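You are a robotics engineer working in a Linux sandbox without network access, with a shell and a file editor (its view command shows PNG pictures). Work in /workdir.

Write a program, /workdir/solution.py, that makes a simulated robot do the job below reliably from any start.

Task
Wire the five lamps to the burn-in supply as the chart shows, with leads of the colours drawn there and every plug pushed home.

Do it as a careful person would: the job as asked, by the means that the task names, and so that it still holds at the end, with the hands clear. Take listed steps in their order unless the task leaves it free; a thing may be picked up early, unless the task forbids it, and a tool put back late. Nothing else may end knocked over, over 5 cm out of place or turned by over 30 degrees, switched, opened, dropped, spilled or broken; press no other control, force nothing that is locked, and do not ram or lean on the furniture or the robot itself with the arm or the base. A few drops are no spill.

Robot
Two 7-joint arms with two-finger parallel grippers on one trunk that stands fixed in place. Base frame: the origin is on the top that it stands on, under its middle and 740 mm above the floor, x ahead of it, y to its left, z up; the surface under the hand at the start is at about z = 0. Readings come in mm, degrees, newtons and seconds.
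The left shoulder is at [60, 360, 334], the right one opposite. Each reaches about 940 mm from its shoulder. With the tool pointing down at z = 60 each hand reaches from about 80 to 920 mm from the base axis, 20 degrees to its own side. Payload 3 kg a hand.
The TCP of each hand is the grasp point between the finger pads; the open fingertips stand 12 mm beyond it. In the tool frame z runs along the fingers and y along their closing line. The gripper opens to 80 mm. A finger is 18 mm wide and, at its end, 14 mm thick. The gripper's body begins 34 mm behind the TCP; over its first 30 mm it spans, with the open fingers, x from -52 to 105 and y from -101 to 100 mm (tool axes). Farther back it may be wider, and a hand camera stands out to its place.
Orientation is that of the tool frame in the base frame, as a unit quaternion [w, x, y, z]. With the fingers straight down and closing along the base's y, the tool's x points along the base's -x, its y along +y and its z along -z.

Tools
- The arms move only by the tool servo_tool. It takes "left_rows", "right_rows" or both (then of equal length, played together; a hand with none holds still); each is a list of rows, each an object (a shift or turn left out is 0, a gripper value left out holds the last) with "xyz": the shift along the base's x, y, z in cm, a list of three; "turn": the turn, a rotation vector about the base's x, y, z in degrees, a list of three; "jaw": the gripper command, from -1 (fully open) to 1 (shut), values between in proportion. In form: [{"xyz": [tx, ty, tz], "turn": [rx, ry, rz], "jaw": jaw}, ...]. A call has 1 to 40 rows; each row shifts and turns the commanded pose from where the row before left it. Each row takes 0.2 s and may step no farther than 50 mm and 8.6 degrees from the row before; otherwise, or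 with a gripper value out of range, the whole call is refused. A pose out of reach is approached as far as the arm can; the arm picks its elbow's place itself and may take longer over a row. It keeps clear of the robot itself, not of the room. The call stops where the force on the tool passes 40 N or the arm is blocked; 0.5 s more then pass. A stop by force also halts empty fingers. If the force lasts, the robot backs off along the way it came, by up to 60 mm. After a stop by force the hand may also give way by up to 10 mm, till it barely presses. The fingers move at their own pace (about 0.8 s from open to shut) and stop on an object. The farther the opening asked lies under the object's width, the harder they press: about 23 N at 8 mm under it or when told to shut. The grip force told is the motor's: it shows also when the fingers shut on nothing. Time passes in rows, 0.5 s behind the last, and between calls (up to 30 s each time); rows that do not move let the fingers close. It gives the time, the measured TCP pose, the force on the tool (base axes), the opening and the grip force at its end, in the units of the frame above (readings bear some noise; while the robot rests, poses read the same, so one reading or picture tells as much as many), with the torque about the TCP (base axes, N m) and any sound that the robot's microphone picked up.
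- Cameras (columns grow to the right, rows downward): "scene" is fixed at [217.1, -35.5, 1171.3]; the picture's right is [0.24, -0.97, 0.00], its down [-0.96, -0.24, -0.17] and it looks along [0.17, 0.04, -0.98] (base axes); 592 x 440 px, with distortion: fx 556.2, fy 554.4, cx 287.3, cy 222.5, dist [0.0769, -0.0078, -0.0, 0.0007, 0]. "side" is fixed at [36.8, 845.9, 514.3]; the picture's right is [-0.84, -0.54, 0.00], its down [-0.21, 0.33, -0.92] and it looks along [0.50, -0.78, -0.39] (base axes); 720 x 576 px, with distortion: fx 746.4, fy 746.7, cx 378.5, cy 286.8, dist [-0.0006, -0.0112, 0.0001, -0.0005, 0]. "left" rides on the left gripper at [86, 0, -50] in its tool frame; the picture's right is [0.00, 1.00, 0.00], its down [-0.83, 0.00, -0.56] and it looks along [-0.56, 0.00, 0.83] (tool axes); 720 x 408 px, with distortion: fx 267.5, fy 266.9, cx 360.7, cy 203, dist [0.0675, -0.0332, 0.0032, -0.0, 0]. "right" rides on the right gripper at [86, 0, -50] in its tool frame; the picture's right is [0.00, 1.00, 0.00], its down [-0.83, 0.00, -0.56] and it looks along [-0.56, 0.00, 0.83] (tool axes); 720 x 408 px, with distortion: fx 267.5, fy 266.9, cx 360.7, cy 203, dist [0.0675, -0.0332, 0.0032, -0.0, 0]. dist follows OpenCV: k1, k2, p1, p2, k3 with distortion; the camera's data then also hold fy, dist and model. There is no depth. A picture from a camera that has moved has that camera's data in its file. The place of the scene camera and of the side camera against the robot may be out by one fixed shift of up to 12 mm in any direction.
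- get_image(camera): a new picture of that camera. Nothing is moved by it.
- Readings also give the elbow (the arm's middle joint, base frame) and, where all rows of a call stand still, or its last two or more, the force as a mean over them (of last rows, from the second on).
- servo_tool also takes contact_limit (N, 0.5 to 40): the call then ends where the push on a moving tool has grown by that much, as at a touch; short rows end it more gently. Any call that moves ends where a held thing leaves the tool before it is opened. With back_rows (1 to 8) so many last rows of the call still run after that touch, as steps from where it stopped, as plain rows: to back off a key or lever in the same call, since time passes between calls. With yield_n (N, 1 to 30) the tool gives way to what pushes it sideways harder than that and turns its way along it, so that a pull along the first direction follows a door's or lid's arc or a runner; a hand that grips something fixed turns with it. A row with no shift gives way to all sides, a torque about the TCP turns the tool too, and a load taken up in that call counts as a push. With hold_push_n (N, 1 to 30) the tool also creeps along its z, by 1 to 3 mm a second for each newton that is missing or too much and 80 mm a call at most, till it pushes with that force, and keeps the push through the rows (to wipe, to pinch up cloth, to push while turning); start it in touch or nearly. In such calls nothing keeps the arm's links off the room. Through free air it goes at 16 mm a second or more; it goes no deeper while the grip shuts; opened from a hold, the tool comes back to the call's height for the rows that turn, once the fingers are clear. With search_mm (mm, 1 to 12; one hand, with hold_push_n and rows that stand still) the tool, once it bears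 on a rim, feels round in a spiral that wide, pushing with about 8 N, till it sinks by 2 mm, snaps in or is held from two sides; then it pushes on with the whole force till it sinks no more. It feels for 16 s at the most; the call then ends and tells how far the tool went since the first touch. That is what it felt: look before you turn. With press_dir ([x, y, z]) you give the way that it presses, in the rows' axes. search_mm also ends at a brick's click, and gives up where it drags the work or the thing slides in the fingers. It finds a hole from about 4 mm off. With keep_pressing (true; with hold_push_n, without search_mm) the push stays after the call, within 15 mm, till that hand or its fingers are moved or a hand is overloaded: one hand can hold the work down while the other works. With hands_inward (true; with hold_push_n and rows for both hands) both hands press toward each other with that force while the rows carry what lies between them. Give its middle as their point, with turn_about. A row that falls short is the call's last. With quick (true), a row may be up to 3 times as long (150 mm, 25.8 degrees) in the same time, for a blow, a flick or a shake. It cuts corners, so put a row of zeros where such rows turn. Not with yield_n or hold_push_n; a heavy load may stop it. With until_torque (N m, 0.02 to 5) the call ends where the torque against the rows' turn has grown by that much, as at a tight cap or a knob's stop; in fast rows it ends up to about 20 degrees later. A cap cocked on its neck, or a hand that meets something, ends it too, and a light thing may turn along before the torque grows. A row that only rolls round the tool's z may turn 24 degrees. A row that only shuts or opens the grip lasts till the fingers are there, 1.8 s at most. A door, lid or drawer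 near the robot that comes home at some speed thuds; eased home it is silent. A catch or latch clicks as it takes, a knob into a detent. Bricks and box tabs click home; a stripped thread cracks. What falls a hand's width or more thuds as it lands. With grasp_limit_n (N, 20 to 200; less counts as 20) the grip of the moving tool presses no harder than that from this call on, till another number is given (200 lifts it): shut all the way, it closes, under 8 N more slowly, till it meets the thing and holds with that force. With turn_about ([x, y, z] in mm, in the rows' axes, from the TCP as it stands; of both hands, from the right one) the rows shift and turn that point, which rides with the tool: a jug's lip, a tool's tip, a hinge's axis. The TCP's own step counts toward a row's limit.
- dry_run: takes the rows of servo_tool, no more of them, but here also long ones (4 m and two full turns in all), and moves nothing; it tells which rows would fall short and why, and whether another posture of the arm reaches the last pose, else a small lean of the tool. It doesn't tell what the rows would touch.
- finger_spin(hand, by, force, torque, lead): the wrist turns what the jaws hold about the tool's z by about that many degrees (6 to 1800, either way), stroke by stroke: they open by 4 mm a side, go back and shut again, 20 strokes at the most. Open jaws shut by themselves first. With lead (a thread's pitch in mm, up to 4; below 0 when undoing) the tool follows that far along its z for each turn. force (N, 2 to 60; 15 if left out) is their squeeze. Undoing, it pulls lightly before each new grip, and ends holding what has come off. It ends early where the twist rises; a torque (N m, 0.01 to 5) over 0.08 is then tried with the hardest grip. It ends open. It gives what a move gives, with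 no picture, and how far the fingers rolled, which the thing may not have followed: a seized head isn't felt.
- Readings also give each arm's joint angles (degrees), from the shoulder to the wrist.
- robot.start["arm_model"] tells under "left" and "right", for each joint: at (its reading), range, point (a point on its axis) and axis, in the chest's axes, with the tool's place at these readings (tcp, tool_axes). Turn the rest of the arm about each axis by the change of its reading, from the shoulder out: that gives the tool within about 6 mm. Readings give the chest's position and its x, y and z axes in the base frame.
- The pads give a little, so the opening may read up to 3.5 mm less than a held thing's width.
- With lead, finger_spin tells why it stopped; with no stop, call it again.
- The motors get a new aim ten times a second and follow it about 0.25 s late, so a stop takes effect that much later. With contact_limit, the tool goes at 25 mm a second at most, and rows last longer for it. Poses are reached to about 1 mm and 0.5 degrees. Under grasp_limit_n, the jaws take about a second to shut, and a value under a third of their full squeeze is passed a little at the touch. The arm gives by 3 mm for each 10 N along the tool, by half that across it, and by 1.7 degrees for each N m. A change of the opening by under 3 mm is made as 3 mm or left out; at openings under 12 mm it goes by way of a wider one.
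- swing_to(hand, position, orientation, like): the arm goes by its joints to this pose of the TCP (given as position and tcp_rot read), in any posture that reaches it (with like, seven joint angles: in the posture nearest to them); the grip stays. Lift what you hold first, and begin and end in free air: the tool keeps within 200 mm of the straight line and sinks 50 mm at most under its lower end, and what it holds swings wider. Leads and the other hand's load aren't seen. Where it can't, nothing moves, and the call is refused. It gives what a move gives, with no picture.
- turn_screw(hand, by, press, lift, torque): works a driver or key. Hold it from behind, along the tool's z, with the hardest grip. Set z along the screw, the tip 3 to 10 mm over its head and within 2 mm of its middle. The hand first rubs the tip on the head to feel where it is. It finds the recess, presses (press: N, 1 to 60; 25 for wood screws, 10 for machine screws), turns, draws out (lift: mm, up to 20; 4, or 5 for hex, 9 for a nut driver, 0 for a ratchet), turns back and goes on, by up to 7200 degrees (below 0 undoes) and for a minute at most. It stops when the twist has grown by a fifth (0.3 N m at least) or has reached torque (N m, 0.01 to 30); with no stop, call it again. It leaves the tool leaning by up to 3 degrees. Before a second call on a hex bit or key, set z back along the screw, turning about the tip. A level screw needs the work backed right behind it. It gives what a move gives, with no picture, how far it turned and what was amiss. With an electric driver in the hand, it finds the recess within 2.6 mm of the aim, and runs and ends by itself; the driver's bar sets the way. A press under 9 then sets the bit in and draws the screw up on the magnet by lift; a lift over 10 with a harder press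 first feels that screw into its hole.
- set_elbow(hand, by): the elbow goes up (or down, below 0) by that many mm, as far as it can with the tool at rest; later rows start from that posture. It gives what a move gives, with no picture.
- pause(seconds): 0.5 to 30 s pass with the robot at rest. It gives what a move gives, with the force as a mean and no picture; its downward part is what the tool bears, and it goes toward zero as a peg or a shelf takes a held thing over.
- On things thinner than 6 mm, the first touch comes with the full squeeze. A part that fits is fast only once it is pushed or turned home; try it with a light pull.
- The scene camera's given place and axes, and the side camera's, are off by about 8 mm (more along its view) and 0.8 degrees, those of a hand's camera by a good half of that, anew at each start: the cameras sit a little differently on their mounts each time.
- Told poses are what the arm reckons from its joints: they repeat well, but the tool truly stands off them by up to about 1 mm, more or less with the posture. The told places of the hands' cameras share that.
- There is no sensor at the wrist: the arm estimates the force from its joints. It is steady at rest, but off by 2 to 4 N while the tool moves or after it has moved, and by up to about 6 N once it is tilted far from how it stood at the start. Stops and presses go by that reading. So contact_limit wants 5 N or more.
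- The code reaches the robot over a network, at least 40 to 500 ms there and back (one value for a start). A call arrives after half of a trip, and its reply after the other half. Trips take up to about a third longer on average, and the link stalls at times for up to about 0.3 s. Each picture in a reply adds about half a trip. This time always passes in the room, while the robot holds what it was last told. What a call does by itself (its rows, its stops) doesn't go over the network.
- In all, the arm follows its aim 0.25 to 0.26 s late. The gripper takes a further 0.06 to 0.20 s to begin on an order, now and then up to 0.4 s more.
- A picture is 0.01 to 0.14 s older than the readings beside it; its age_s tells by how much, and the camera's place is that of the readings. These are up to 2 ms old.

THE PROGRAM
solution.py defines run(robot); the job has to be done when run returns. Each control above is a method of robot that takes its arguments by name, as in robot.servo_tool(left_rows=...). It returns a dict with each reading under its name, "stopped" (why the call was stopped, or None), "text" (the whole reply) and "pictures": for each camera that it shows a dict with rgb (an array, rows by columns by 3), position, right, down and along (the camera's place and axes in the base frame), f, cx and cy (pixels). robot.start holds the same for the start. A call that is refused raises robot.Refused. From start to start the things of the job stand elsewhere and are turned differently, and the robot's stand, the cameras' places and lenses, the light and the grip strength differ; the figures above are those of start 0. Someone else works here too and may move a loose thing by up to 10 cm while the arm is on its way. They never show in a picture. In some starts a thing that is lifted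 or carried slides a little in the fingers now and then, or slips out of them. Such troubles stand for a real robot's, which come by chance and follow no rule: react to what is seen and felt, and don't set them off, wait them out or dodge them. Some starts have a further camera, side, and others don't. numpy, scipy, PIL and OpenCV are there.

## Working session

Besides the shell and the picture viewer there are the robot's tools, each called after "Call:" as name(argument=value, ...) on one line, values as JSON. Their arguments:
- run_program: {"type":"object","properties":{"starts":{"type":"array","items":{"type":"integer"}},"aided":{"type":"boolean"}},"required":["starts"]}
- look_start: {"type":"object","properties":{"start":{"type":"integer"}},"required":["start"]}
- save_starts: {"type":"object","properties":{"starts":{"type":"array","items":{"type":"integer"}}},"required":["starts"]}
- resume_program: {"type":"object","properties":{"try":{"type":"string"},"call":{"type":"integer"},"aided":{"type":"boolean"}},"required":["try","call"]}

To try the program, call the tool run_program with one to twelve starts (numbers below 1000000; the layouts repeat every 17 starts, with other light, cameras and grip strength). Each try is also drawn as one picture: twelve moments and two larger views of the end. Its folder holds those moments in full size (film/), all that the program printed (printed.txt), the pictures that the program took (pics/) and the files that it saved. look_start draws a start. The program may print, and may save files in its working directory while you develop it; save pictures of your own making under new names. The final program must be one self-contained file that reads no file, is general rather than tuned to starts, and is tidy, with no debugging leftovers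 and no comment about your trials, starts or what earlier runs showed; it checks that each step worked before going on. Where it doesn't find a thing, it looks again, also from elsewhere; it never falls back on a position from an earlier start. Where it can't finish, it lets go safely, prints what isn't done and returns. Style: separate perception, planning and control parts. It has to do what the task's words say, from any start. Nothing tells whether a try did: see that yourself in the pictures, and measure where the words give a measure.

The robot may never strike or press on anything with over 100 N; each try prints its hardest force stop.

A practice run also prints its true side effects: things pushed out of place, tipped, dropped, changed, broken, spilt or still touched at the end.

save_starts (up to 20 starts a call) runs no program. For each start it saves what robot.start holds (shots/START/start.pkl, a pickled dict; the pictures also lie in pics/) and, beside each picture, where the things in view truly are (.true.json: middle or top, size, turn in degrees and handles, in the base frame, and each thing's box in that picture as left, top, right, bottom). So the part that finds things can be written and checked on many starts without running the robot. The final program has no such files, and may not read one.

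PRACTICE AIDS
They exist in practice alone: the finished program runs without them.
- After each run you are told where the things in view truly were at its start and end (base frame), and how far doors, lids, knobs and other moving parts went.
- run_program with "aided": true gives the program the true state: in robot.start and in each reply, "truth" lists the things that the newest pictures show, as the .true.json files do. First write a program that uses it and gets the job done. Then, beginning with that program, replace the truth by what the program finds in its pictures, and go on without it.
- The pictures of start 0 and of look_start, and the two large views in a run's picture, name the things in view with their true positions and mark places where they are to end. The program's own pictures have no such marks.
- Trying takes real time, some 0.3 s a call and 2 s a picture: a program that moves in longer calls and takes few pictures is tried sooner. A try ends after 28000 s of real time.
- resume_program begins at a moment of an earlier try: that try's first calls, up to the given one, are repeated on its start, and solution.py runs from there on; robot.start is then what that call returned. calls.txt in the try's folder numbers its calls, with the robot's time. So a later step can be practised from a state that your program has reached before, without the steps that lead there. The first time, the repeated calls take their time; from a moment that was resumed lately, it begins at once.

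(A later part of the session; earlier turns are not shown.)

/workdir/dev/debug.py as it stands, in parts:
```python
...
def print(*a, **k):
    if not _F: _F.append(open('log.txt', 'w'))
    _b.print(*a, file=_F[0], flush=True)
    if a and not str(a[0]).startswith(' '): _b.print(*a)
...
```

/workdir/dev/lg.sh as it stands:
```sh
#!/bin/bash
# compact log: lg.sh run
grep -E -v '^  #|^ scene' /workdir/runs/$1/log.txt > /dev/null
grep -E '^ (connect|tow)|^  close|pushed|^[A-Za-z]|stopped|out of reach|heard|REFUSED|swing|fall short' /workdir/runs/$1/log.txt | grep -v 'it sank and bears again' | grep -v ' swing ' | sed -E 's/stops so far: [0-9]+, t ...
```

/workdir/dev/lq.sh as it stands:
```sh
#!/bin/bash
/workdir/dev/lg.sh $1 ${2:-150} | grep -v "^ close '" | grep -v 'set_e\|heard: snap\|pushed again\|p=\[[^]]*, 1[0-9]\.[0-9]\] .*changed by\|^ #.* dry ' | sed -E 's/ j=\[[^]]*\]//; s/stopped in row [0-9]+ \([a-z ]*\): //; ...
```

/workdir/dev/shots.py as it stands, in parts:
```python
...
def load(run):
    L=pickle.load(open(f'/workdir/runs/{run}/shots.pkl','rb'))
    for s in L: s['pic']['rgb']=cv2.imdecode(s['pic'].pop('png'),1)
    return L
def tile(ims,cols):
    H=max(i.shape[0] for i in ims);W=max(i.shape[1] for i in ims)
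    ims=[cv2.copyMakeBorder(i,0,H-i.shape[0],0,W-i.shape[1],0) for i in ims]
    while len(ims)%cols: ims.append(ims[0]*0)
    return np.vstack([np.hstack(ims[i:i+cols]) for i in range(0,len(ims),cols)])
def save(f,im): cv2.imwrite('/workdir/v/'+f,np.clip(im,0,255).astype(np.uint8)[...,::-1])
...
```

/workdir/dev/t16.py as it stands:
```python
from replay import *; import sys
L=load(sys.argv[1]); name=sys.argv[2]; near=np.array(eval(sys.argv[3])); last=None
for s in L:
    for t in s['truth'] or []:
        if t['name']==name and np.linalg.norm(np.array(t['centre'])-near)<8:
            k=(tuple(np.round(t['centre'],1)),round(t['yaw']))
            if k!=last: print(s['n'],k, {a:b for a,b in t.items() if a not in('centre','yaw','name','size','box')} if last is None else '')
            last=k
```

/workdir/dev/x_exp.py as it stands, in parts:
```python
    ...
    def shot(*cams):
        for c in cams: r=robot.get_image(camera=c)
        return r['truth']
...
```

```bash
cd /workdir/dev; cat > t43.py <<'E'
import sys,glob,pickle,numpy as np
names=set()
for f in sorted(glob.glob('/workdir/runs/0[23]*/shots.pkl')):
    L=pickle.load(open(f,'rb')); first={}; out=[]; took=False
    for i,s in enumerate(L):
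        if 'close_look' in s['by']: took=True
        for t in s['truth'] or []:
            names.add(t['name'])
            if 'plug' in t['name']: continue
            if 'lead' in t['name'] and took: continue
            c=np.array(t['centre']); first.setdefault(t['name'],c)
            if np.linalg.norm(c-first[t['name']])>6: out.append((i,t['name'],first[t['name']].tolist(),c.tolist())); first[t['name']]=c
    if out: print(f.split('/')[-2],out)
print(names)
E
python3 t43.py
```

```text
024_start26 [(1, 'orange lead', [268.0, 128.0, 26.0], [284.0, 139.0, 29.0]), (2, 'orange lead', [284.0, 139.0, 29.0], [301.0, 113.0, 27.0]), (3, 'orange lead', [301.0, 113.0, 27.0], [294.0, 127.0, 95.0])]
025_start26 [(2, 'orange lead', [334.0, 154.0, 35.0], [326.0, 163.0, 35.0]), (3, 'orange lead', [326.0, 163.0, 35.0], [318.0, 168.0, 29.0])]
028_start55 [(10, 'green lead', [343.0, -150.0, 41.0], [350.0, -206.0, 19.0]), (10, 'orange lead', [331.0, -147.0, 49.0], [334.0, -274.0, 24.0])]
029_start55 [(10, 'green lead', [340.0, -134.0, 44.0], [343.0, -228.0, 16.0]), (10, 'orange lead', [337.0, -155.0, 48.0], [334.0, -279.0, 25.0])]
030_start43 [(10, 'orange lead', [342.0, -231.0, 76.0], [210.0, -151.0, 23.0]), (20, 'green lead', [230.0, -110.0, 13.0], [313.0, 149.0, 6.0]), (20, 'orange lead', [210.0, -151.0, 23.0], [198.0, -169.0, 32.0])]
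{'orange plug', 'blue lead', 'black lead', 'red plug', 'orange lead', 'box of test leads', 'red lead', 'green lead', 'green plug', 'blue plug', 'black plug', 'wiring chart'}
```

Call:
run_program(starts=[85,86,87,81,82,93,94,97,106,105,100,101], aided=true)

```text
start 85: the program ran to its end; ended at 1166 s after 340 calls; force stops 0; side effects: none; picture: runs/035_start85/film.png
truly, at the start (base frame, mm): red lead middle [230.0, 157.0, 3.0]; red plug middle [345.0, 193.0, 7.0], turned -83.0 degrees; red plug middle [350.0, 149.0, 7.0], turned -83.0 degrees; blue lead middle [259.0, 241.0, 3.0]; blue plug middle [354.0, 315.0, 7.0], turned -62.0 degrees; blue plug middle [374.0, 276.0, 7.0], turned -62.0 degrees; green lead middle [352.0, -315.0, 3.0]; green plug middle [469.0, -289.0, 7.0], turned -88.0 degrees; green plug middle [470.0, -333.0, 7.0], turned -88.0 degrees; black lead middle [357.0, 345.0, 3.0]; black plug middle [458.0, 375.0, 7.0], turned -61.0 degrees; black plug middle [479.0, 336.0, 7.0], turned -61.0 degrees; orange lead middle [349.0, -501.0, 3.0]; orange plug middle [433.0, -415.0, 7.0], turned -55.0 degrees; orange plug middle [458.0, -451.0, 7.0], turned -55.0 degrees; wiring chart middle [676.0, 331.0, 133.0], turned -82.0 degrees
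truly, at the end (base frame, mm): red lead middle [310.0, 13.0, 34.0]; red plug middle [365.0, 80.0, 40.0], turned -90.0 degrees; red plug middle [446.0, 15.0, 98.0], turned -90.0 degrees; blue lead middle [313.0, 89.0, 38.0]; blue plug middle [446.0, 80.0, 98.0], turned -91.0 degrees; blue plug middle [366.0, 15.0, 40.0], turned -91.0 degrees; green lead middle [310.0, -150.0, 45.0]; green plug middle [446.0, -180.0, 98.0], turned 90.0 degrees; green plug middle [366.0, -50.0, 40.0], turned -90.0 degrees; black lead middle [313.0, -46.0, 41.0]; black plug middle [366.0, -115.0, 40.0], turned -90.0 degrees; black plug middle [446.0, -50.0, 98.0], turned 90.0 degrees; orange lead middle [337.0, -192.0, 39.0]; orange plug middle [366.0, -180.0, 40.0], turned -90.0 degrees; orange plug middle [446.0, -115.0, 98.0], turned 90.0 degrees
inspect 0 [1.0, 0.69, 1.0, 1.0, 1.0, 1.0, 1.0, 0.99, 1.0, 0.61]
done in 11
real time 896 cpu 27

start 86: the program ran to its end; ended at 1164 s after 345 calls; force stops 0; side effects: none; picture: runs/035_start86/film.png
truly, at the start (base frame, mm): red lead middle [338.0, 140.0, 3.0]; red plug middle [441.0, 202.0, 7.0], turned -70.0 degrees; red plug middle [457.0, 160.0, 7.0], turned -70.0 degrees; blue lead middle [284.0, 329.0, 3.0]; blue plug middle [402.0, 310.0, 7.0], turned -110.0 degrees; blue plug middle [387.0, 268.0, 7.0], turned -110.0 degrees; green lead middle [449.0, -272.0, 3.0]; green plug middle [572.0, -262.0, 7.0], turned -109.0 degrees; green plug middle [558.0, -304.0, 7.0], turned -109.0 degrees; black lead middle [310.0, 426.0, 3.0]; black plug middle [430.0, 439.0, 7.0], turned -94.0 degrees; black plug middle [426.0, 395.0, 7.0], turned -94.0 degrees; orange lead middle [311.0, -394.0, 3.0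]; orange plug middle [431.0, -395.0, 7.0], turned -101.0 degrees; orange plug middle [423.0, -439.0, 7.0], turned -101.0 degrees; wiring chart middle [670.0, 254.0, 133.0], turned -79.0 degrees
truly, at the end (base frame, mm): red lead middle [330.0, 16.0, 39.0]; red plug middle [365.0, 80.0, 40.0], turned 90.0 degrees; red plug middle [446.0, 15.0, 98.0], turned -81.0 degrees; blue lead middle [313.0, 80.0, 37.0]; blue plug middle [446.0, 80.0, 98.0], turned 91.0 degrees; blue plug middle [366.0, 15.0, 40.0], turned -91.0 degrees; green lead middle [319.0, -136.0, 47.0]; green plug middle [446.0, -180.0, 98.0], turned -106.0 degrees; green plug middle [366.0, -50.0, 40.0], turned -90.0 degrees; black lead middle [316.0, -39.0, 40.0]; black plug middle [366.0, -115.0, 40.0], turned -90.0 degrees; black plug middle [446.0, -50.0, 98.0], turned 90.0 degrees; orange lead middle [344.0, -197.0, 38.0]; orange plug middle [366.0, -180.0, 40.0], turned -90.0 degrees; orange plug middle [446.0, -115.0, 98.0], turned 90.0 degrees
inspect 0 [1.0, 1.0, 1.0, 1.0, 1.0, 0.72, 1.0, 1.0, 1.0, 0.67]
done in 11
real time 906 cpu 30

start 87: the program ran to its end; ended at 1299 s after 364 calls; force stops 1, the hardest at 40 N; side effects: none; picture: runs/035_start87/film.png
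truly, at the start (base frame, mm): red lead middle [364.0, 205.0, 4.0]; red plug middle [478.0, 152.0, 7.0], turned -126.0 degrees; red plug middle [441.0, 120.0, 7.0], turned -120.0 degrees; blue lead middle [335.0, 246.0, 3.0]; blue plug middle [456.0, 246.0, 7.0], turned -103.0 degrees; blue plug middle [446.0, 203.0, 7.0], turned -102.0 degrees; green lead middle [287.0, -396.0, 3.0]; green plug middle [390.0, -333.0, 7.0], turned -69.0 degrees; green plug middle [405.0, -375.0, 7.0], turned -69.0 degrees; black lead middle [361.0, 330.0, 3.0]; black plug middle [470.0, 379.0, 7.0], turned -76.0 degrees; black plug middle [482.0, 337.0, 7.0], turned -76.0 degrees; orange lead middle [458.0, -387.0, 5.0]; orange plug middle [567.0, -431.0, 7.0], turned -123.0 degrees; orange plug middle [542.0, -467.0, 7.0], turned -124.0 degrees; wiring chart middle [650.0, 360.0, 133.0], turned -85.0 degrees
truly, at the end (base frame, mm): red lead middle [338.0, 46.0, 47.0]; red plug middle [366.0, 30.0, 40.0], turned 90.0 degrees; red plug middle [446.0, -35.0, 98.0], turned -73.0 degrees; blue lead middle [326.0, 43.0, 46.0]; blue plug middle [366.0, -35.0, 40.0], turned -90.0 degrees; blue plug middle [446.0, 30.0, 98.0], turned -90.0 degrees; green lead middle [319.0, -193.0, 48.0]; green plug middle [446.0, -230.0, 98.0], turned -90.0 degrees; green plug middle [366.0, -100.0, 40.0], turned -90.0 degrees; black lead middle [321.0, -92.0, 32.0]; black plug middle [366.0, -165.0, 40.0], turned -90.0 degrees; black plug middle [446.0, -100.0, 98.0], turned 90.0 degrees; orange lead middle [331.0, -236.0, 41.0]; orange plug middle [366.0, -230.0, 40.0], turned -90.0 degrees; orange plug middle [446.0, -165.0, 98.0], turned 90.0 degrees
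inspect 0 [0.96, 0.92, 1.0, 1.0, 1.0, 0.61, 1.0, 1.0, 1.0, 1.0]
done in 12
real time 1053 cpu 51

start 81: the program ran to its end; ended at 1483 s after 440 calls; force stops 0; side effects: none; picture: runs/035_start81/film.png
truly, at the start (base frame, mm): red lead middle [357.0, 307.0, 4.0]; red plug middle [470.0, 280.0, 7.0], turned -114.0 degrees; red plug middle [462.0, 240.0, 7.0], turned -114.0 degrees; blue lead middle [394.0, 365.0, 4.0]; blue plug middle [514.0, 383.0, 7.0], turned -92.0 degrees; blue plug middle [509.0, 340.0, 7.0], turned -94.0 degrees; green lead middle [443.0, -277.0, 3.0]; green plug middle [542.0, -209.0, 7.0], turned -66.0 degrees; green plug middle [559.0, -249.0, 7.0], turned -66.0 degrees; black lead middle [262.0, 425.0, 3.0]; black plug middle [370.0, 479.0, 7.0], turned -74.0 degrees; black plug middle [382.0, 436.0, 7.0], turned -74.0 degrees; orange lead middle [440.0, -384.0, 3.0]; orange plug middle [543.0, -322.0, 7.0], turned -70.0 degrees; orange plug middle [559.0, -364.0, 7.0], turned -70.0 degrees; wiring chart middle [671.0, 449.0, 133.0], turned -96.0 degrees
truly, at the end (base frame, mm): red lead middle [330.0, 126.0, 41.0]; red plug middle [446.0, 65.0, 98.0], turned -90.0 degrees; red plug middle [366.0, 130.0, 40.0], turned 90.0 degrees; blue lead middle [319.0, 137.0, 67.0]; blue plug middle [446.0, 130.0, 98.0], turned 91.0 degrees; blue plug middle [366.0, 65.0, 40.0], turned -90.0 degrees; green lead middle [351.0, -29.0, 63.0]; green plug middle [446.0, -130.0, 98.0], turned -90.0 degrees; green plug middle [366.0, 0.0, 40.0], turned -90.0 degrees; black lead middle [324.0, 16.0, 42.0]; black plug middle [366.0, -65.0, 40.0], turned -90.0 degrees; black plug middle [446.0, 0.0, 98.0],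 turned 23.0 degrees; orange lead middle [346.0, -148.0, 38.0]; orange plug middle [366.0, -130.0, 40.0], turned -90.0 degrees; orange plug middle [446.0, -65.0, 98.0], turned 90.0 degrees
MISSED green True
MISSED green True
MISSED green True
inspect 0 [0.44, 0.97, 1.0, 1.0, 1.0, 0.63, 1.0, 1.0, 1.0, 1.0]
done in 16
real time 1076 cpu 47

start 82: the program ran to its end; ended at 1088 s after 316 calls; force stops 0; side effects: none; picture: runs/035_start82/film.png
truly, at the start (base frame, mm): red lead middle [335.0, 313.0, 3.0]; red plug middle [445.0, 264.0, 7.0], turned -125.0 degrees; red plug middle [420.0, 228.0, 7.0], turned -125.0 degrees; blue lead middle [408.0, 245.0, 5.0]; blue plug middle [518.0, 285.0, 7.0], turned -78.0 degrees; blue plug middle [527.0, 242.0, 7.0], turned -78.0 degrees; green lead middle [477.0, -281.0, 3.0]; green plug middle [596.0, -264.0, 7.0], turned -92.0 degrees; green plug middle [595.0, -308.0, 7.0], turned -92.0 degrees; black lead middle [283.0, 386.0, 4.0]; black plug middle [371.0, 468.0, 7.0], turned -58.0 degrees; black plug middle [395.0, 430.0, 7.0], turned -57.0 degrees; orange lead middle [322.0, -423.0, 3.0]; orange plug middle [426.0, -362.0, 7.0], turned -69.0 degrees; orange plug middle [441.0, -403.0, 7.0], turned -70.0 degrees; wiring chart middle [671.0, 432.0, 133.0], turned -92.0 degrees
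truly, at the end (base frame, mm): red lead middle [328.0, 50.0, 52.0]; red plug middle [366.0, 130.0, 40.0], turned -90.0 degrees; red plug middle [446.0, 65.0, 98.0], turned 90.0 degrees; blue lead middle [309.0, 90.0, 41.0]; blue plug middle [366.0, 65.0, 40.0], turned -91.0 degrees; blue plug middle [446.0, 130.0, 98.0], turned -90.0 degrees; green lead middle [323.0, -93.0, 42.0]; green plug middle [446.0, -130.0, 98.0], turned 160.0 degrees; green plug middle [366.0, 0.0, 40.0], turned -90.0 degrees; black lead middle [320.0, 11.0, 34.0]; black plug middle [366.0, -65.0, 40.0], turned -90.0 degrees; black plug middle [446.0, 0.0, 98.0], turned 90.0 degrees; orange lead middle [345.0, -147.0, 38.0]; orange plug middle [366.0, -130.0, 40.0], turned -90.0 degrees; orange plug middle [446.0, -65.0, 98.0], turned 90.0 degrees
inspect 0 [1.0, 0.99, 0.54, 0.91, 1.0, 1.0, 0.65, 0.54, 1.0, 1.0]
done in 10
real time 856 cpu 28

start 93: the program ran to its end; ended at 1120 s after 343 calls; force stops 0; side effects: none; picture: runs/035_start93/film.png
truly, at the start (base frame, mm): red lead middle [228.0, 96.0, 3.0]; red plug middle [306.0, 187.0, 7.0], turned -51.0 degrees; red plug middle [334.0, 153.0, 7.0], turned -51.0 degrees; blue lead middle [297.0, 226.0, 3.0]; blue plug middle [395.0, 296.0, 7.0], turned -65.0 degrees; blue plug middle [413.0, 256.0, 7.0], turned -65.0 degrees; green lead middle [459.0, -267.0, 3.0]; green plug middle [583.0, -268.0, 7.0], turned -122.0 degrees; green plug middle [560.0, -306.0, 7.0], turned -122.0 degrees; black lead middle [263.0, 437.0, 3.0]; black plug middle [380.0, 406.0, 7.0], turned -116.0 degrees; black plug middle [361.0, 366.0, 7.0], turned -116.0 degrees; orange lead middle [323.0, -461.0, 3.0]; orange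 plug middle [430.0, -407.0, 7.0], turned -74.0 degrees; orange plug middle [443.0, -449.0, 7.0], turned -74.0 degrees; wiring chart middle [689.0, 354.0, 133.0], turned -97.0 degrees
truly, at the end (base frame, mm): red lead middle [320.0, 25.0, 41.0]; red plug middle [446.0, 15.0, 98.0], turned -91.0 degrees; red plug middle [366.0, 80.0, 40.0], turned 90.0 degrees; blue lead middle [318.0, 85.0, 39.0]; blue plug middle [446.0, 80.0, 98.0], turned 90.0 degrees; blue plug middle [366.0, 15.0, 40.0], turned -90.0 degrees; green lead middle [313.0, -144.0, 39.0]; green plug middle [446.0, -180.0, 98.0], turned 90.0 degrees; green plug middle [366.0, -50.0, 40.0], turned -90.0 degrees; black lead middle [315.0, -40.0, 41.0]; black plug middle [366.0, -115.0, 40.0], turned -91.0 degrees; black plug middle [446.0, -50.0, 98.0], turned 90.0 degrees; orange lead middle [345.0, -197.0, 38.0]; orange plug middle [366.0, -180.0, 40.0], turned -90.0 degrees; orange plug middle [446.0, -115.0, 98.0], turned 90.0 degrees
inspect 0 [1.0, 1.0, 1.0, 1.0, 1.0, 0.75, 1.0, 1.0, 1.0, 0.5]
done in 11
real time 897 cpu 30

start 94: the program ran to its end; ended at 1811 s after 466 calls; force stops 0; side effects: none; picture: runs/035_start94/film.png
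truly, at the start (base frame, mm): red lead middle [311.0, 131.0, 3.0]; red plug middle [429.0, 106.0, 7.0], turned -112.0 degrees; red plug middle [412.0, 66.0, 7.0], turned -112.0 degrees; blue lead middle [253.0, 204.0, 3.0]; blue plug middle [369.0, 231.0, 7.0], turned -87.0 degrees; blue plug middle [372.0, 188.0, 7.0], turned -90.0 degrees; green lead middle [429.0, -466.0, 3.0]; green plug middle [525.0, -466.0, 7.0], turned -68.0 degrees; green plug middle [542.0, -506.0, 7.0], turned -68.0 degrees; black lead middle [252.0, 275.0, 3.0]; black plug middle [366.0, 314.0, 7.0], turned -82.0 degrees; black plug middle [372.0, 270.0, 7.0], turned -82.0 degrees; orange lead middle [329.0, -526.0, 3.0]; orange plug middle [444.0, -489.0, 7.0], turned -83.0 degrees; orange plug middle [449.0, -533.0, 7.0], turned -83.0 degrees; wiring chart middle [636.0, 228.0, 133.0], turned -81.0 degrees
truly, at the end (base frame, mm): red lead middle [287.0, -7.0, 40.0]; red plug middle [316.0, -20.0, 40.0], turned 90.0 degrees; red plug middle [396.0, -85.0, 98.0], turned 90.0 degrees; blue lead middle [260.0, -20.0, 39.0]; blue plug middle [396.0, -20.0, 98.0], turned 96.0 degrees; blue plug middle [316.0, -85.0, 40.0], turned -90.0 degrees; green lead middle [310.0, -156.0, 56.0]; green plug middle [316.0, -150.0, 40.0], turned -90.0 degrees; green plug middle [396.0, -280.0, 98.0], turned -90.0 degrees; black lead middle [269.0, -139.0, 36.0]; black plug middle [316.0, -215.0, 40.0], turned -90.0 degrees; black plug middle [396.0, -150.0, 98.0], turned 90.0 degrees; orange lead middle [290.0, -192.0, 36.0]; orange plug middle [316.0, -280.0, 40.0], turned -90.0 degrees; orange plug middle [396.0, -215.0, 98.0], turned 90.0 degrees
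REGRIP
FAILED push orange
FAILED aside orange
UNPLUG ('orange', 'supply')
inspect 0 [1.0, 1.0, 1.0, 1.0, 1.0, 0.45, 1.0, 1.0, 1.0, 1.0]
done in 15
real time 1381 cpu 52

start 97: the program ran to its end; ended at 1138 s after 341 calls; force stops 0; side effects: none; picture: runs/035_start97/film.png
truly, at the start (base frame, mm): red lead middle [253.0, 232.0, 3.0]; red plug middle [365.0, 189.0, 7.0], turned -122.0 degrees; red plug middle [342.0, 151.0, 7.0], turned -122.0 degrees; blue lead middle [357.0, 241.0, 3.0]; blue plug middle [469.0, 232.0, 7.0], turned -91.0 degrees; blue plug middle [468.0, 188.0, 7.0], turned -91.0 degrees; green lead middle [482.0, -444.0, 3.0]; green plug middle [574.0, -367.0, 7.0], turned -60.0 degrees; green plug middle [595.0, -405.0, 7.0], turned -60.0 degrees; black lead middle [363.0, 465.0, 3.0]; black plug middle [470.0, 411.0, 7.0], turned -127.0 degrees; black plug middle [444.0, 376.0, 7.0], turned -127.0 degrees; orange lead middle [296.0, -419.0, 3.0]; orange plug middle [414.0, -391.0, 7.0], turned -87.0 degrees; orange plug middle [416.0, -435.0, 7.0], turned -87.0 degrees; wiring chart middle [679.0, 313.0, 133.0], turned -91.0 degrees
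truly, at the end (base frame, mm): red lead middle [313.0, 22.0, 38.0]; red plug middle [366.0, 80.0, 40.0], turned -90.0 degrees; red plug middle [446.0, 15.0, 98.0], turned 97.0 degrees; blue lead middle [316.0, 88.0, 41.0]; blue plug middle [366.0, 15.0, 40.0], turned -90.0 degrees; blue plug middle [446.0, 80.0, 98.0], turned 90.0 degrees; green lead middle [308.0, -145.0, 36.0]; green plug middle [366.0, -50.0, 40.0], turned -90.0 degrees; green plug middle [446.0, -180.0, 98.0], turned -90.0 degrees; black lead middle [337.0, -138.0, 55.0]; black plug middle [366.0, -115.0, 40.0], turned -90.0 degrees; black plug middle [446.0, -50.0, 98.0], turned -90.0 degrees; orange lead middle [346.0, -197.0, 37.0]; orange plug middle [366.0, -180.0, 40.0], turned -90.0 degrees; orange plug middle [446.0, -115.0, 98.0], turned 91.0 degrees
inspect 0 [1.0, 1.0, 1.0, 1.0, 1.0, 1.0, 1.0, 1.0, 1.0, 0.57]
done in 11
real time 896 cpu 25

start 106: the program ran to its end; ended at 1383 s after 427 calls; force stops 0; side effects: none; picture: runs/035_start106/film.png
truly, at the start (base frame, mm): red lead middle [217.0, 60.0, 3.0]; red plug middle [327.0, 107.0, 7.0], turned -77.0 degrees; red plug middle [337.0, 64.0, 7.0], turned -77.0 degrees; blue lead middle [410.0, 280.0, 3.0]; blue plug middle [524.0, 318.0, 7.0], turned -82.0 degrees; blue plug middle [530.0, 274.0, 7.0], turned -82.0 degrees; green lead middle [373.0, -334.0, 4.0]; green plug middle [472.0, -268.0, 7.0], turned -60.0 degrees; green plug middle [489.0, -303.0, 7.0], turned -68.0 degrees; black lead middle [398.0, 497.0, 3.0]; black plug middle [510.0, 452.0, 7.0], turned -123.0 degrees; black plug middle [486.0, 415.0, 7.0], turned -123.0 degrees; orange lead middle [318.0, -392.0, 4.0];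 orange plug middle [440.0, -396.0, 7.0], turned -99.0 degrees; orange plug middle [427.0, -443.0, 7.0], turned -105.0 degrees; wiring chart middle [701.0, 306.0, 133.0], turned -86.0 degrees
truly, at the end (base frame, mm): red lead middle [316.0, 13.0, 41.0]; red plug middle [365.0, 80.0, 40.0], turned 89.0 degrees; red plug middle [446.0, 15.0, 98.0], turned 90.0 degrees; blue lead middle [313.0, 79.0, 38.0]; blue plug middle [446.0, 80.0, 98.0], turned 90.0 degrees; blue plug middle [366.0, 15.0, 40.0], turned -90.0 degrees; green lead middle [304.0, -131.0, 49.0]; green plug middle [446.0, -180.0, 98.0], turned 88.0 degrees; green plug middle [366.0, -50.0, 40.0], turned 81.0 degrees; black lead middle [310.0, -49.0, 39.0]; black plug middle [366.0, -115.0, 40.0], turned -90.0 degrees; black plug middle [446.0, -50.0, 98.0], turned 90.0 degrees; orange lead middle [349.0, -197.0, 37.0]; orange plug middle [446.0, -115.0, 98.0], turned 90.0 degrees; orange plug middle [366.0, -180.0, 40.0], turned -90.0 degrees
FAILED lay green
inspect 0 [1.0, 0.87, 1.0, 1.0, 1.0, 1.0, 1.0, 1.0, 1.0, 0.59]
done in 13
real time 1136 cpu 60

start 105: the program ran to its end; ended at 1168 s after 369 calls; force stops 0; side effects: none; picture: runs/035_start105/film.png
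truly, at the start (base frame, mm): red lead middle [343.0, 215.0, 3.0]; red plug middle [463.0, 218.0, 7.0], turned -100.0 degrees; red plug middle [456.0, 174.0, 7.0], turned -100.0 degrees; blue lead middle [276.0, 349.0, 4.0]; blue plug middle [390.0, 314.0, 7.0], turned -115.0 degrees; blue plug middle [370.0, 275.0, 7.0], turned -118.0 degrees; green lead middle [296.0, -266.0, 3.0]; green plug middle [415.0, -283.0, 7.0], turned -108.0 degrees; green plug middle [401.0, -324.0, 7.0], turned -108.0 degrees; black lead middle [266.0, 380.0, 6.0]; black plug middle [373.0, 432.0, 7.0], turned -75.0 degrees; black plug middle [389.0, 380.0, 7.0], turned -84.0 degrees; orange lead middle [401.0, -374.0, 3.0]; orange plug middle [521.0, -364.0, 7.0], turned -96.0 degrees; orange plug middle [516.0, -408.0, 7.0], turned -96.0 degrees; wiring chart middle [659.0, 352.0, 133.0], turned -79.0 degrees
truly, at the end (base frame, mm): red lead middle [324.0, 1.0, 56.0]; red plug middle [366.0, 80.0, 40.0], turned -90.0 degrees; red plug middle [446.0, 15.0, 98.0], turned 90.0 degrees; blue lead middle [315.0, 80.0, 36.0]; blue plug middle [446.0, 80.0, 98.0], turned -94.0 degrees; blue plug middle [366.0, 15.0, 40.0], turned -90.0 degrees; green lead middle [355.0, -70.0, 60.0]; green plug middle [446.0, -180.0, 98.0], turned -90.0 degrees; green plug middle [366.0, -50.0, 40.0], turned 96.0 degrees; black lead middle [318.0, -42.0, 31.0]; black plug middle [366.0, -115.0, 40.0], turned -90.0 degrees; black plug middle [446.0, -50.0, 97.0], turned 90.0 degrees; orange lead middle [345.0, -197.0, 39.0]; orange plug middle [366.0, -180.0, 40.0], turned -90.0 degrees; orange plug middle [446.0, -115.0, 98.0], turned 90.0 degrees
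inspect 0 [1.0, 0.61, 0.45, 1.0, 1.0, 1.0, 0.69, 1.0, 1.0, 1.0]
done in 12
real time 955 cpu 32

start 100: the program ran to its end; ended at 1456 s after 424 calls; force stops 1, the hardest at 40 N; side effects: none; picture: runs/035_start100/film.png
truly, at the start (base frame, mm): red lead middle [282.0, 126.0, 4.0]; red plug middle [406.0, 101.0, 7.0], turned -113.0 degrees; red plug middle [374.0, 59.0, 7.0], turned -107.0 degrees; blue lead middle [262.0, 157.0, 3.0]; blue plug middle [378.0, 189.0, 7.0], turned -86.0 degrees; blue plug middle [381.0, 144.0, 7.0], turned -87.0 degrees; green lead middle [386.0, -461.0, 4.0]; green plug middle [493.0, -421.0, 7.0], turned -73.0 degrees; green plug middle [506.0, -463.0, 7.0], turned -73.0 degrees; black lead middle [288.0, 360.0, 3.0]; black plug middle [408.0, 356.0, 7.0], turned -103.0 degrees; black plug middle [398.0, 313.0, 7.0], turned -103.0 degrees; orange lead middle [305.0, -431.0, 3.0]; orange plug middle [425.0, -434.0, 7.0], turned -102.0 degrees; orange plug middle [416.0, -477.0, 7.0], turned -102.0 degrees; wiring chart middle [553.0, 274.0, 133.0], turned -93.0 degrees
truly, at the end (base frame, mm): red lead middle [291.0, -8.0, 49.0]; red plug middle [316.0, -20.0, 40.0], turned 89.0 degrees; red plug middle [396.0, -85.0, 98.0], turned -91.0 degrees; blue lead middle [271.0, -7.0, 44.0]; blue plug middle [316.0, -85.0, 40.0], turned -91.0 degrees; blue plug middle [396.0, -20.0, 98.0], turned -126.0 degrees; green lead middle [327.0, -147.0, 72.0]; green plug middle [396.0, -280.0, 98.0], turned -90.0 degrees; green plug middle [314.0, -149.0, 40.0], turned -93.0 degrees; black lead middle [278.0, -143.0, 43.0]; black plug middle [316.0, -215.0, 40.0], turned -91.0 degrees; black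 plug middle [396.0, -150.0, 98.0], turned -90.0 degrees; orange lead middle [267.0, -209.0, 44.0]; orange plug middle [396.0, -215.0, 98.0], turned -90.0 degrees; orange plug middle [315.0, -280.0, 41.0], turned 86.0 degrees
FAILED push orange
MISSED green True
inspect 0 [0.87, 1.0, 1.0, 0.93, 1.0, 0.62, 1.0, 1.0, 1.0, 1.0]
done in 14
real time 1147 cpu 58

start 101: the program ran to its end; ended at 1136 s after 341 calls; force stops 0; side effects: none; picture: runs/035_start101/film.png
truly, at the start (base frame, mm): red lead middle [258.0, 314.0, 4.0]; red plug middle [378.0, 321.0, 7.0], turned -95.0 degrees; red plug middle [373.0, 277.0, 7.0], turned -97.0 degrees; blue lead middle [270.0, 358.0, 4.0]; blue plug middle [377.0, 402.0, 7.0], turned -80.0 degrees; blue plug middle [394.0, 364.0, 7.0], turned -84.0 degrees; green lead middle [461.0, -145.0, 6.0]; green plug middle [584.0, -142.0, 7.0], turned -118.0 degrees; green plug middle [563.0, -181.0, 7.0], turned -118.0 degrees; black lead middle [325.0, 491.0, 3.0]; black plug middle [442.0, 516.0, 7.0], turned -89.0 degrees; black plug middle [443.0, 472.0, 7.0], turned -89.0 degrees; orange lead middle [373.0, -175.0, 3.0]; orange plug middle [496.0, -186.0, 7.0], turned -120.0 degrees; orange plug middle [474.0, -224.0, 7.0], turned -120.0 degrees; wiring chart middle [658.0, 514.0, 133.0], turned -79.0 degrees
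truly, at the end (base frame, mm): red lead middle [344.0, 186.0, 41.0]; red plug middle [366.0, 180.0, 40.0], turned 90.0 degrees; red plug middle [446.0, 115.0, 98.0], turned 88.0 degrees; blue lead middle [316.0, 182.0, 73.0]; blue plug middle [446.0, 180.0, 98.0], turned -139.0 degrees; blue plug middle [366.0, 115.0, 40.0], turned -91.0 degrees; green lead middle [323.0, -50.0, 49.0]; green plug middle [446.0, -80.0, 98.0], turned -91.0 degrees; green plug middle [366.0, 50.0, 40.0], turned -90.0 degrees; black lead middle [317.0, -24.0, 59.0]; black plug middle [366.0, -15.0, 40.0], turned -90.0 degrees; black plug middle [446.0, 50.0, 98.0], turned -90.0 degrees; orange lead middle [325.0, -9.0, 49.0]; orange plug middle [446.0, -15.0, 98.0], turned 90.0 degrees; orange plug middle [366.0, -80.0, 40.0], turned -90.0 degrees
inspect 0 [1.0, 0.35, 1.0, 1.0, 1.0, 0.55, 1.0, 1.0, 1.0, 1.0]
done in 11
real time 987 cpu 33
```

```bash
cd /workdir/dev; cat t35.py; python3 t35.py $(cd ../runs; ls -d 033_* 035_*) | cut -c1-250; python3 t16.py 035_start100 'green plug' '(316,-150,40)' | tail -30 | cut -c1-200; ./lq.sh 035_start100 150 | grep -v STOPPED | cut -c1-175
```

```text
import pickle,re,sys,numpy as np
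for run in sys.argv[1:]:
    try: L=pickle.load(open(f'/workdir/runs/{run}/shots.pkl','rb'))
    except Exception: continue
    log=open(f'/workdir/runs/{run}/log.txt').read().split('\n'); last={}; act=''; ev=[]
    for l in log:
        if l.startswith((' connect',' tow','UNPLUG',' reseat')): act=' '.join(re.findall(r"connect|tow|UNPLUG|reseat|red|blue|green|black|orange|lamp|supply",l)[:4]); ev=[]
        if l.startswith(('FAILED','MISSED')): ev.append(l[:12])
        m=re.search(r'shot(\d+)',l)
        if not m: continue
        for t in L[int(m[1])]['truth'] or []:
            x,y,z=t['centre']
            if t['name'].endswith('plug') and abs(z-40)<2.5 and (311<=x<=317 or 361<=x<=367) and L[int(m[1])]['by'].count('survey')+L[int(m[1])]['by'].count('inspect'):
                out=(366 if x>340 else 316)-x; c=t['name']
                if out>=2 and out!=last.get(c) : print(run,L[int(m[1])]['n'],c,last.get(c),'->',out,'after',act,ev)
                last[c]=out
035_start100 206 green plug 0.0 -> 2.0 after tow green ['MISSED green']
188 ((316.0, -150.0, 41.0), -90) {'tilt': 88, 'foot_top_z': [33.0, 49.0]}
206 ((314.0, -149.0, 41.0), -93) 
224 ((314.0, -149.0, 40.0), -92) 
278 ((314.0, -149.0, 40.0), -93) 
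 connect 'black', 'left', [407.1, 356.8, 14.5], yaw=-13.1), cost=0.5, yaw=-13.1) supply [218.1 66.8 7. ]
 pushed black left [-1.4 -1.5 0.8] 1
 tow 'orange', 'right', [ 356.9, -464.3, 14.7], yaw=168.3, pitch=-15.0), cost=2.6, yaw=528.3, ahead=-49.0)
 #64 servo r t=199 p=[356.3, -465.9, 14.1] w=28.3 head pan, tilt: [-2.1, 61.4] the f
 connect 'orange', 'left', [364.7, 284.8, 14.5], yaw=-5.9), cost=3.9, yaw=-5.9) supply [234. 56.5 7. ]
 pushed orange left [ 0.8 -1.3 1.1] 1
 connect 'orange', 'right', [223.4, 3.1, 14.5], yaw=95.2), opening=78.0, cost=5.2, yaw=95.2) lamp None
 #131 servo r t=484 p=[367.1, -214.5, 115.2] w=14.8 head pan, tilt: [-2.1, 61.4] the
FAILED push orange
 connect 'orange', 'right', [222.6, -54.7, 14.5], yaw=94.1), cost=3.2, yaw=94.1) lamp None
 pushed orange right [ 1. 0.2 -0.4] 1
 connect 'green', 'right', [ 437.5, -471.7, 14.5], yaw=21.7), cost=0.4, yaw=21.7) supply [293.6 191.5 7. ]
 pushed green right [ 1.2 -0.1 0.3] 1
 tow 'green', 'left', [258.4, 74.1, 13. ], yaw=-98.9), cost=2.5, yaw=261.0, ahead=-109.0)
 #200 servo l t=732 p=[263.8, 74.1, 12.6] w=32.5 head pan, tilt: [-2.1, 61.4] the fo
MISSED green True
 #205 servo l t=745 p=[270.0, -149.2, 380.5] w=79.3 head pan, tilt: [-2.1, 61.4] heard: thud 
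 connect 'green', 'right', [320. , 111.5, 14.5], yaw=65.5), cost=0.6, yaw=65.5) lamp None
 pushed green right [ 2.3 0.3 -1.2] 1
 connect 'black', 'right', [188. , -20.1, 14.5], yaw=89.9), cost=0.3, yaw=89.9) lamp None
 pushed black right [-0. -0.2 0.8] 1
 connect 'blue', 'left', [372.7, 187.8, 14.5], yaw=11.2), cost=0.9, yaw=11.2) supply [171. 179.7 7. ]
 pushed blue left [ 1.6 -1.3 1.4] 1
 tow 'red', 'right', [314.1, 166.3, 13. ], yaw=153.7), cost=2.0, yaw=513.7, ahead=-103.0)
 connect 'red', 'left', [346.5, 201.2, 14.5], yaw=14.4), cost=1.0, yaw=14.4) supply [353. 316.1 7. ]
 pushed red left [-0.2 -1.2 1. ] 1
 connect 'red', 'right', [321.3, 249.9, 14.5], yaw=67.4), cost=0.4, yaw=67.4) lamp None
 pushed red right [ 0.7 0.1 -0.3] 1
 connect 'blue', 'right', [149.2, 145.9, 14.5], yaw=105.2), cost=1.2, yaw=105.2) lamp None
 pushed blue right [-0.2 0.1 0.8] 1
inspect 0 [0.8, 1.0, 1.0, 0.9, 1.0, 0.6, 1.0, 1.0, 1.0, 1.0]
done in 14
real time 1147 cpu 58
```

```bash
cd /workdir; sed -E 's/head pan, tilt: \[[^]]*\]//; s/ j=\[[^]]*\]//' runs/035_start100/log.txt | grep -A9 "#197 " | cut -c1-330; echo; dev/lq.sh 035_start81 150 | grep -v STOPPED | cut -c1-175 | grep -B3 -A2 MISSED; grep -B3 "MISSED green" runs/035_start81/log.txt | sed -E 's/head pan, tilt: \[[^]]*\]//; s/ j=\[[^]]*\]//' | cut -c1-120; for f in runs/02[67]*/log.txt runs/03*/log.txt; do grep -B3 "MISSED.*True" $f | grep servo | awk 'NR%3==1' | sed -E "s/.*p=(\[[^]]*\]).* w=([0-9.]+).*/\1 \2/" | tr '\n' ';' | sed "s|^|$f |"; done | sed 's/runs/\n/g' | cut -c1-250
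```

```text
  #197 image left shot53
  close Hold(colour='green', hand='left', pose=Pose(xyz=array([264.3,  73.3,  13. ]), yaw=-94.06330476384738, pitch=0.0), opening=32.0, cost=1.9019569, place=array([264.3,  73.3,   2. ]), yaw=253.93669523615264, plug=None, ahead=0.0)
  #198 servo l t=728 p=[264.3, 74.0, 29.8] F=[2.3, 0.5, 1.8] w=32.5  stops so far: 1, the hardest at 40 N
  #199 servo l t=730 p=[264.2, 73.9, 15.6] F=[1.1, 0.1, 2.1] w=32.5  stops so far: 1, the hardest at 40 N
  STOPPED "stopped in row 8 (left hand): the force on the tool changed by as much as was asked; the commanded pose now lies on the row's line, as far along as the tool got"
  #200 servo l t=732 p=[263.8, 74.1, 12.6] F=[0.4, 0.5, 2.2] w=32.5  stops so far: 1, the hardest at 40 N stopped in row 8 (left hand): the force on the tool changed by as much as was asked; the commanded pose now lies on the row's line, as far along as the tool got
  #201 servo l t=733 p=[263.9, 74.1, 13.5] F=[1.0, 0.2, 1.4] w=32.5  stops so far: 1, the hardest at 40 N
  #202 servo l t=735 p=[263.7, 74.3, 13.3] F=[1.5, 0.2, 0.9] w=0.0  stops so far: 1, the hardest at 40 N
  #203 servo l t=737 p=[263.7, 74.3, 13.3] F=[1.4, 0.3, 0.9] w=28.1  stops so far: 1, the hardest at 40 N
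  #204 servo l t=739 p=[264.0, 73.8, 73.3] F=[2.1, -0.3, -0.5] w=28.1  stops so far: 1, the hardest at 40 N

 connect 'green', 'right', [ 504.4, -357. , 14.5], yaw=-16.8), cost=0.4, yaw=-16.8) supply [292.5 286.6 7. ]
 pushed green right [1.9 0.9 1.8] 1
 tow 'green', 'right', [257.7, 192. , 13. ], yaw=80.8), cost=2.3, yaw=80.8, ahead=115.0)
MISSED green True
 tow 'green', 'right', [259.7, 214.4, 13. ], yaw=85.0), cost=3.4, yaw=85.0, ahead=91.0)
MISSED green True
 tow 'green', 'right', [266.7, 253.3, 14.7], yaw=95.3, pitch=-15.0), cost=4.0, yaw=95.3, ahead=55.0)
MISSED green True
 tow 'green', 'right', [285. , 303.7, 14.5], yaw=58.2), cost=4.4, yaw=58.2)
 connect 'green', 'right', [ 381. , -296.8, 14.5], yaw=-66.5), cost=0.4, yaw=-66.5) lamp None
  #163 servo r t=587 p=[262.8, 191.7, 13.1] F=[-2.2, 1.2, -0.4] w=0.0
  #164 servo r t=589 p=[262.8, 191.7, 13.1] F=[-2.1, 1.1, -0.3] w=28.0
  #165 servo r t=590 p=[263.3, 191.7, 73.0] F=[-1.9, -0.1, 0.4] w=28.0
MISSED green True
--
  #182 servo r t=634 p=[267.7, 211.1, 13.3] F=[-0.7, 1.1, 0.6] w=0.0
  #183 servo r t=636 p=[267.7, 211.0, 13.3] F=[-0.7, 1.1, 0.5] w=28.0
  #184 servo r t=637 p=[268.3, 211.2, 72.8] F=[-1.1, -0.2, 0.1] w=28.0
MISSED green True
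--
  #201 servo r t=682 p=[271.9, 254.1, 15.5] F=[-1.4, 0.7, 1.0] w=0.0
  #202 servo r t=684 p=[271.9, 254.1, 15.5] F=[-1.4, 0.7, 1.0] w=28.0
  #203 servo r t=686 p=[272.1, 253.8, 75.1] F=[-0.6, 0.8, 0.6] w=28.0
MISSED green True

/026_start12/log.txt [481.3, -334.3, 13.2] 0.0;
/027_start48/log.txt [179.2, 159.0, 26.5] 0.0;
/031_start63/log.txt [337.0, 144.6, 28.0] 0.0;[340.0, 145.1, 26.1] 0.0;
/031_start66/log.txt [154.8, -19.7, 13.2] 0.0;
/031_start67/log.txt [269.1, 62.4, 15.5] 0.0;[268.9, 61.4, 14.8] 0.0;
/031_start71/log.txt [380.5, 248.3, 13.6] 0.0;
/033_start80/log.txt [336.4, 148.9, 26.1] 0.0;[328.7, 130.0, 26.8] 0.0;
/035_start100/log.txt [263.7, 74.3, 13.3] 0.0;
/035_start81/log.txt [262.8, 191.7, 13.1] 0.0;[267.7, 211.1, 13.3] 0.0;[271.9, 254.1, 15.5] 0.0;
```

```bash
cd /workdir/dev; grep -B8 "MISSED green" ../runs/035_start81/log.txt | grep "image" ; python3 - <<'E'
from lib import *; from shots import *
import re
ims=[]
for run,ns in (('035_start81',None),('035_start100',None)):
    log=open(f'/workdir/runs/{run}/log.txt').read().split('\n'); L=load(run); last=None
    for l in log:
        m=re.search(r'shot(\d+)',l)
        if m: last=int(m[1])
        if l.startswith('MISSED'):
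            a=L[last]['pic']['rgb'][::-1,::-1].copy(); cv2.putText(a,f"{run} {last}",(2,14),0,.5,(0,255,255)); ims.append(a)
            print([(t['name'],t['centre'],t.get('size'),t.get('foot_top_z')) for t in L[last]['truth'] if t['name'].startswith('green')])
save('a.png',tile(ims,2))
E
```

```text
[('green lead', [264.0, 114.0, 20.0], None, None), ('green plug', [290.0, 308.0, 12.0], [14.0, 14.0, 48.0], [-4.0, 28.0]), ('green plug', [366.0, 0.0, 40.0], [14.0, 14.0, 48.0], [33.0, 48.0])]
[('green lead', [264.0, 114.0, 20.0], None, None), ('green plug', [290.0, 308.0, 12.0], [14.0, 14.0, 48.0], [-4.0, 28.0]), ('green plug', [366.0, 0.0, 40.0], [14.0, 14.0, 48.0], [33.0, 48.0])]
[('green lead', [264.0, 114.0, 20.0], None, None), ('green plug', [290.0, 308.0, 12.0], [14.0, 14.0, 48.0], [-4.0, 28.0]), ('green plug', [366.0, 0.0, 40.0], [14.0, 14.0, 48.0], [33.0, 48.0])]
[('green lead', [260.0, 13.0, 29.0], None, None), ('green plug', [289.0, 172.0, 21.0], [14.0, 14.0, 48.0], [-4.0, 47.0]), ('green plug', [316.0, -150.0, 41.0], [14.0, 14.0, 48.0], [33.0, 49.0])]
```

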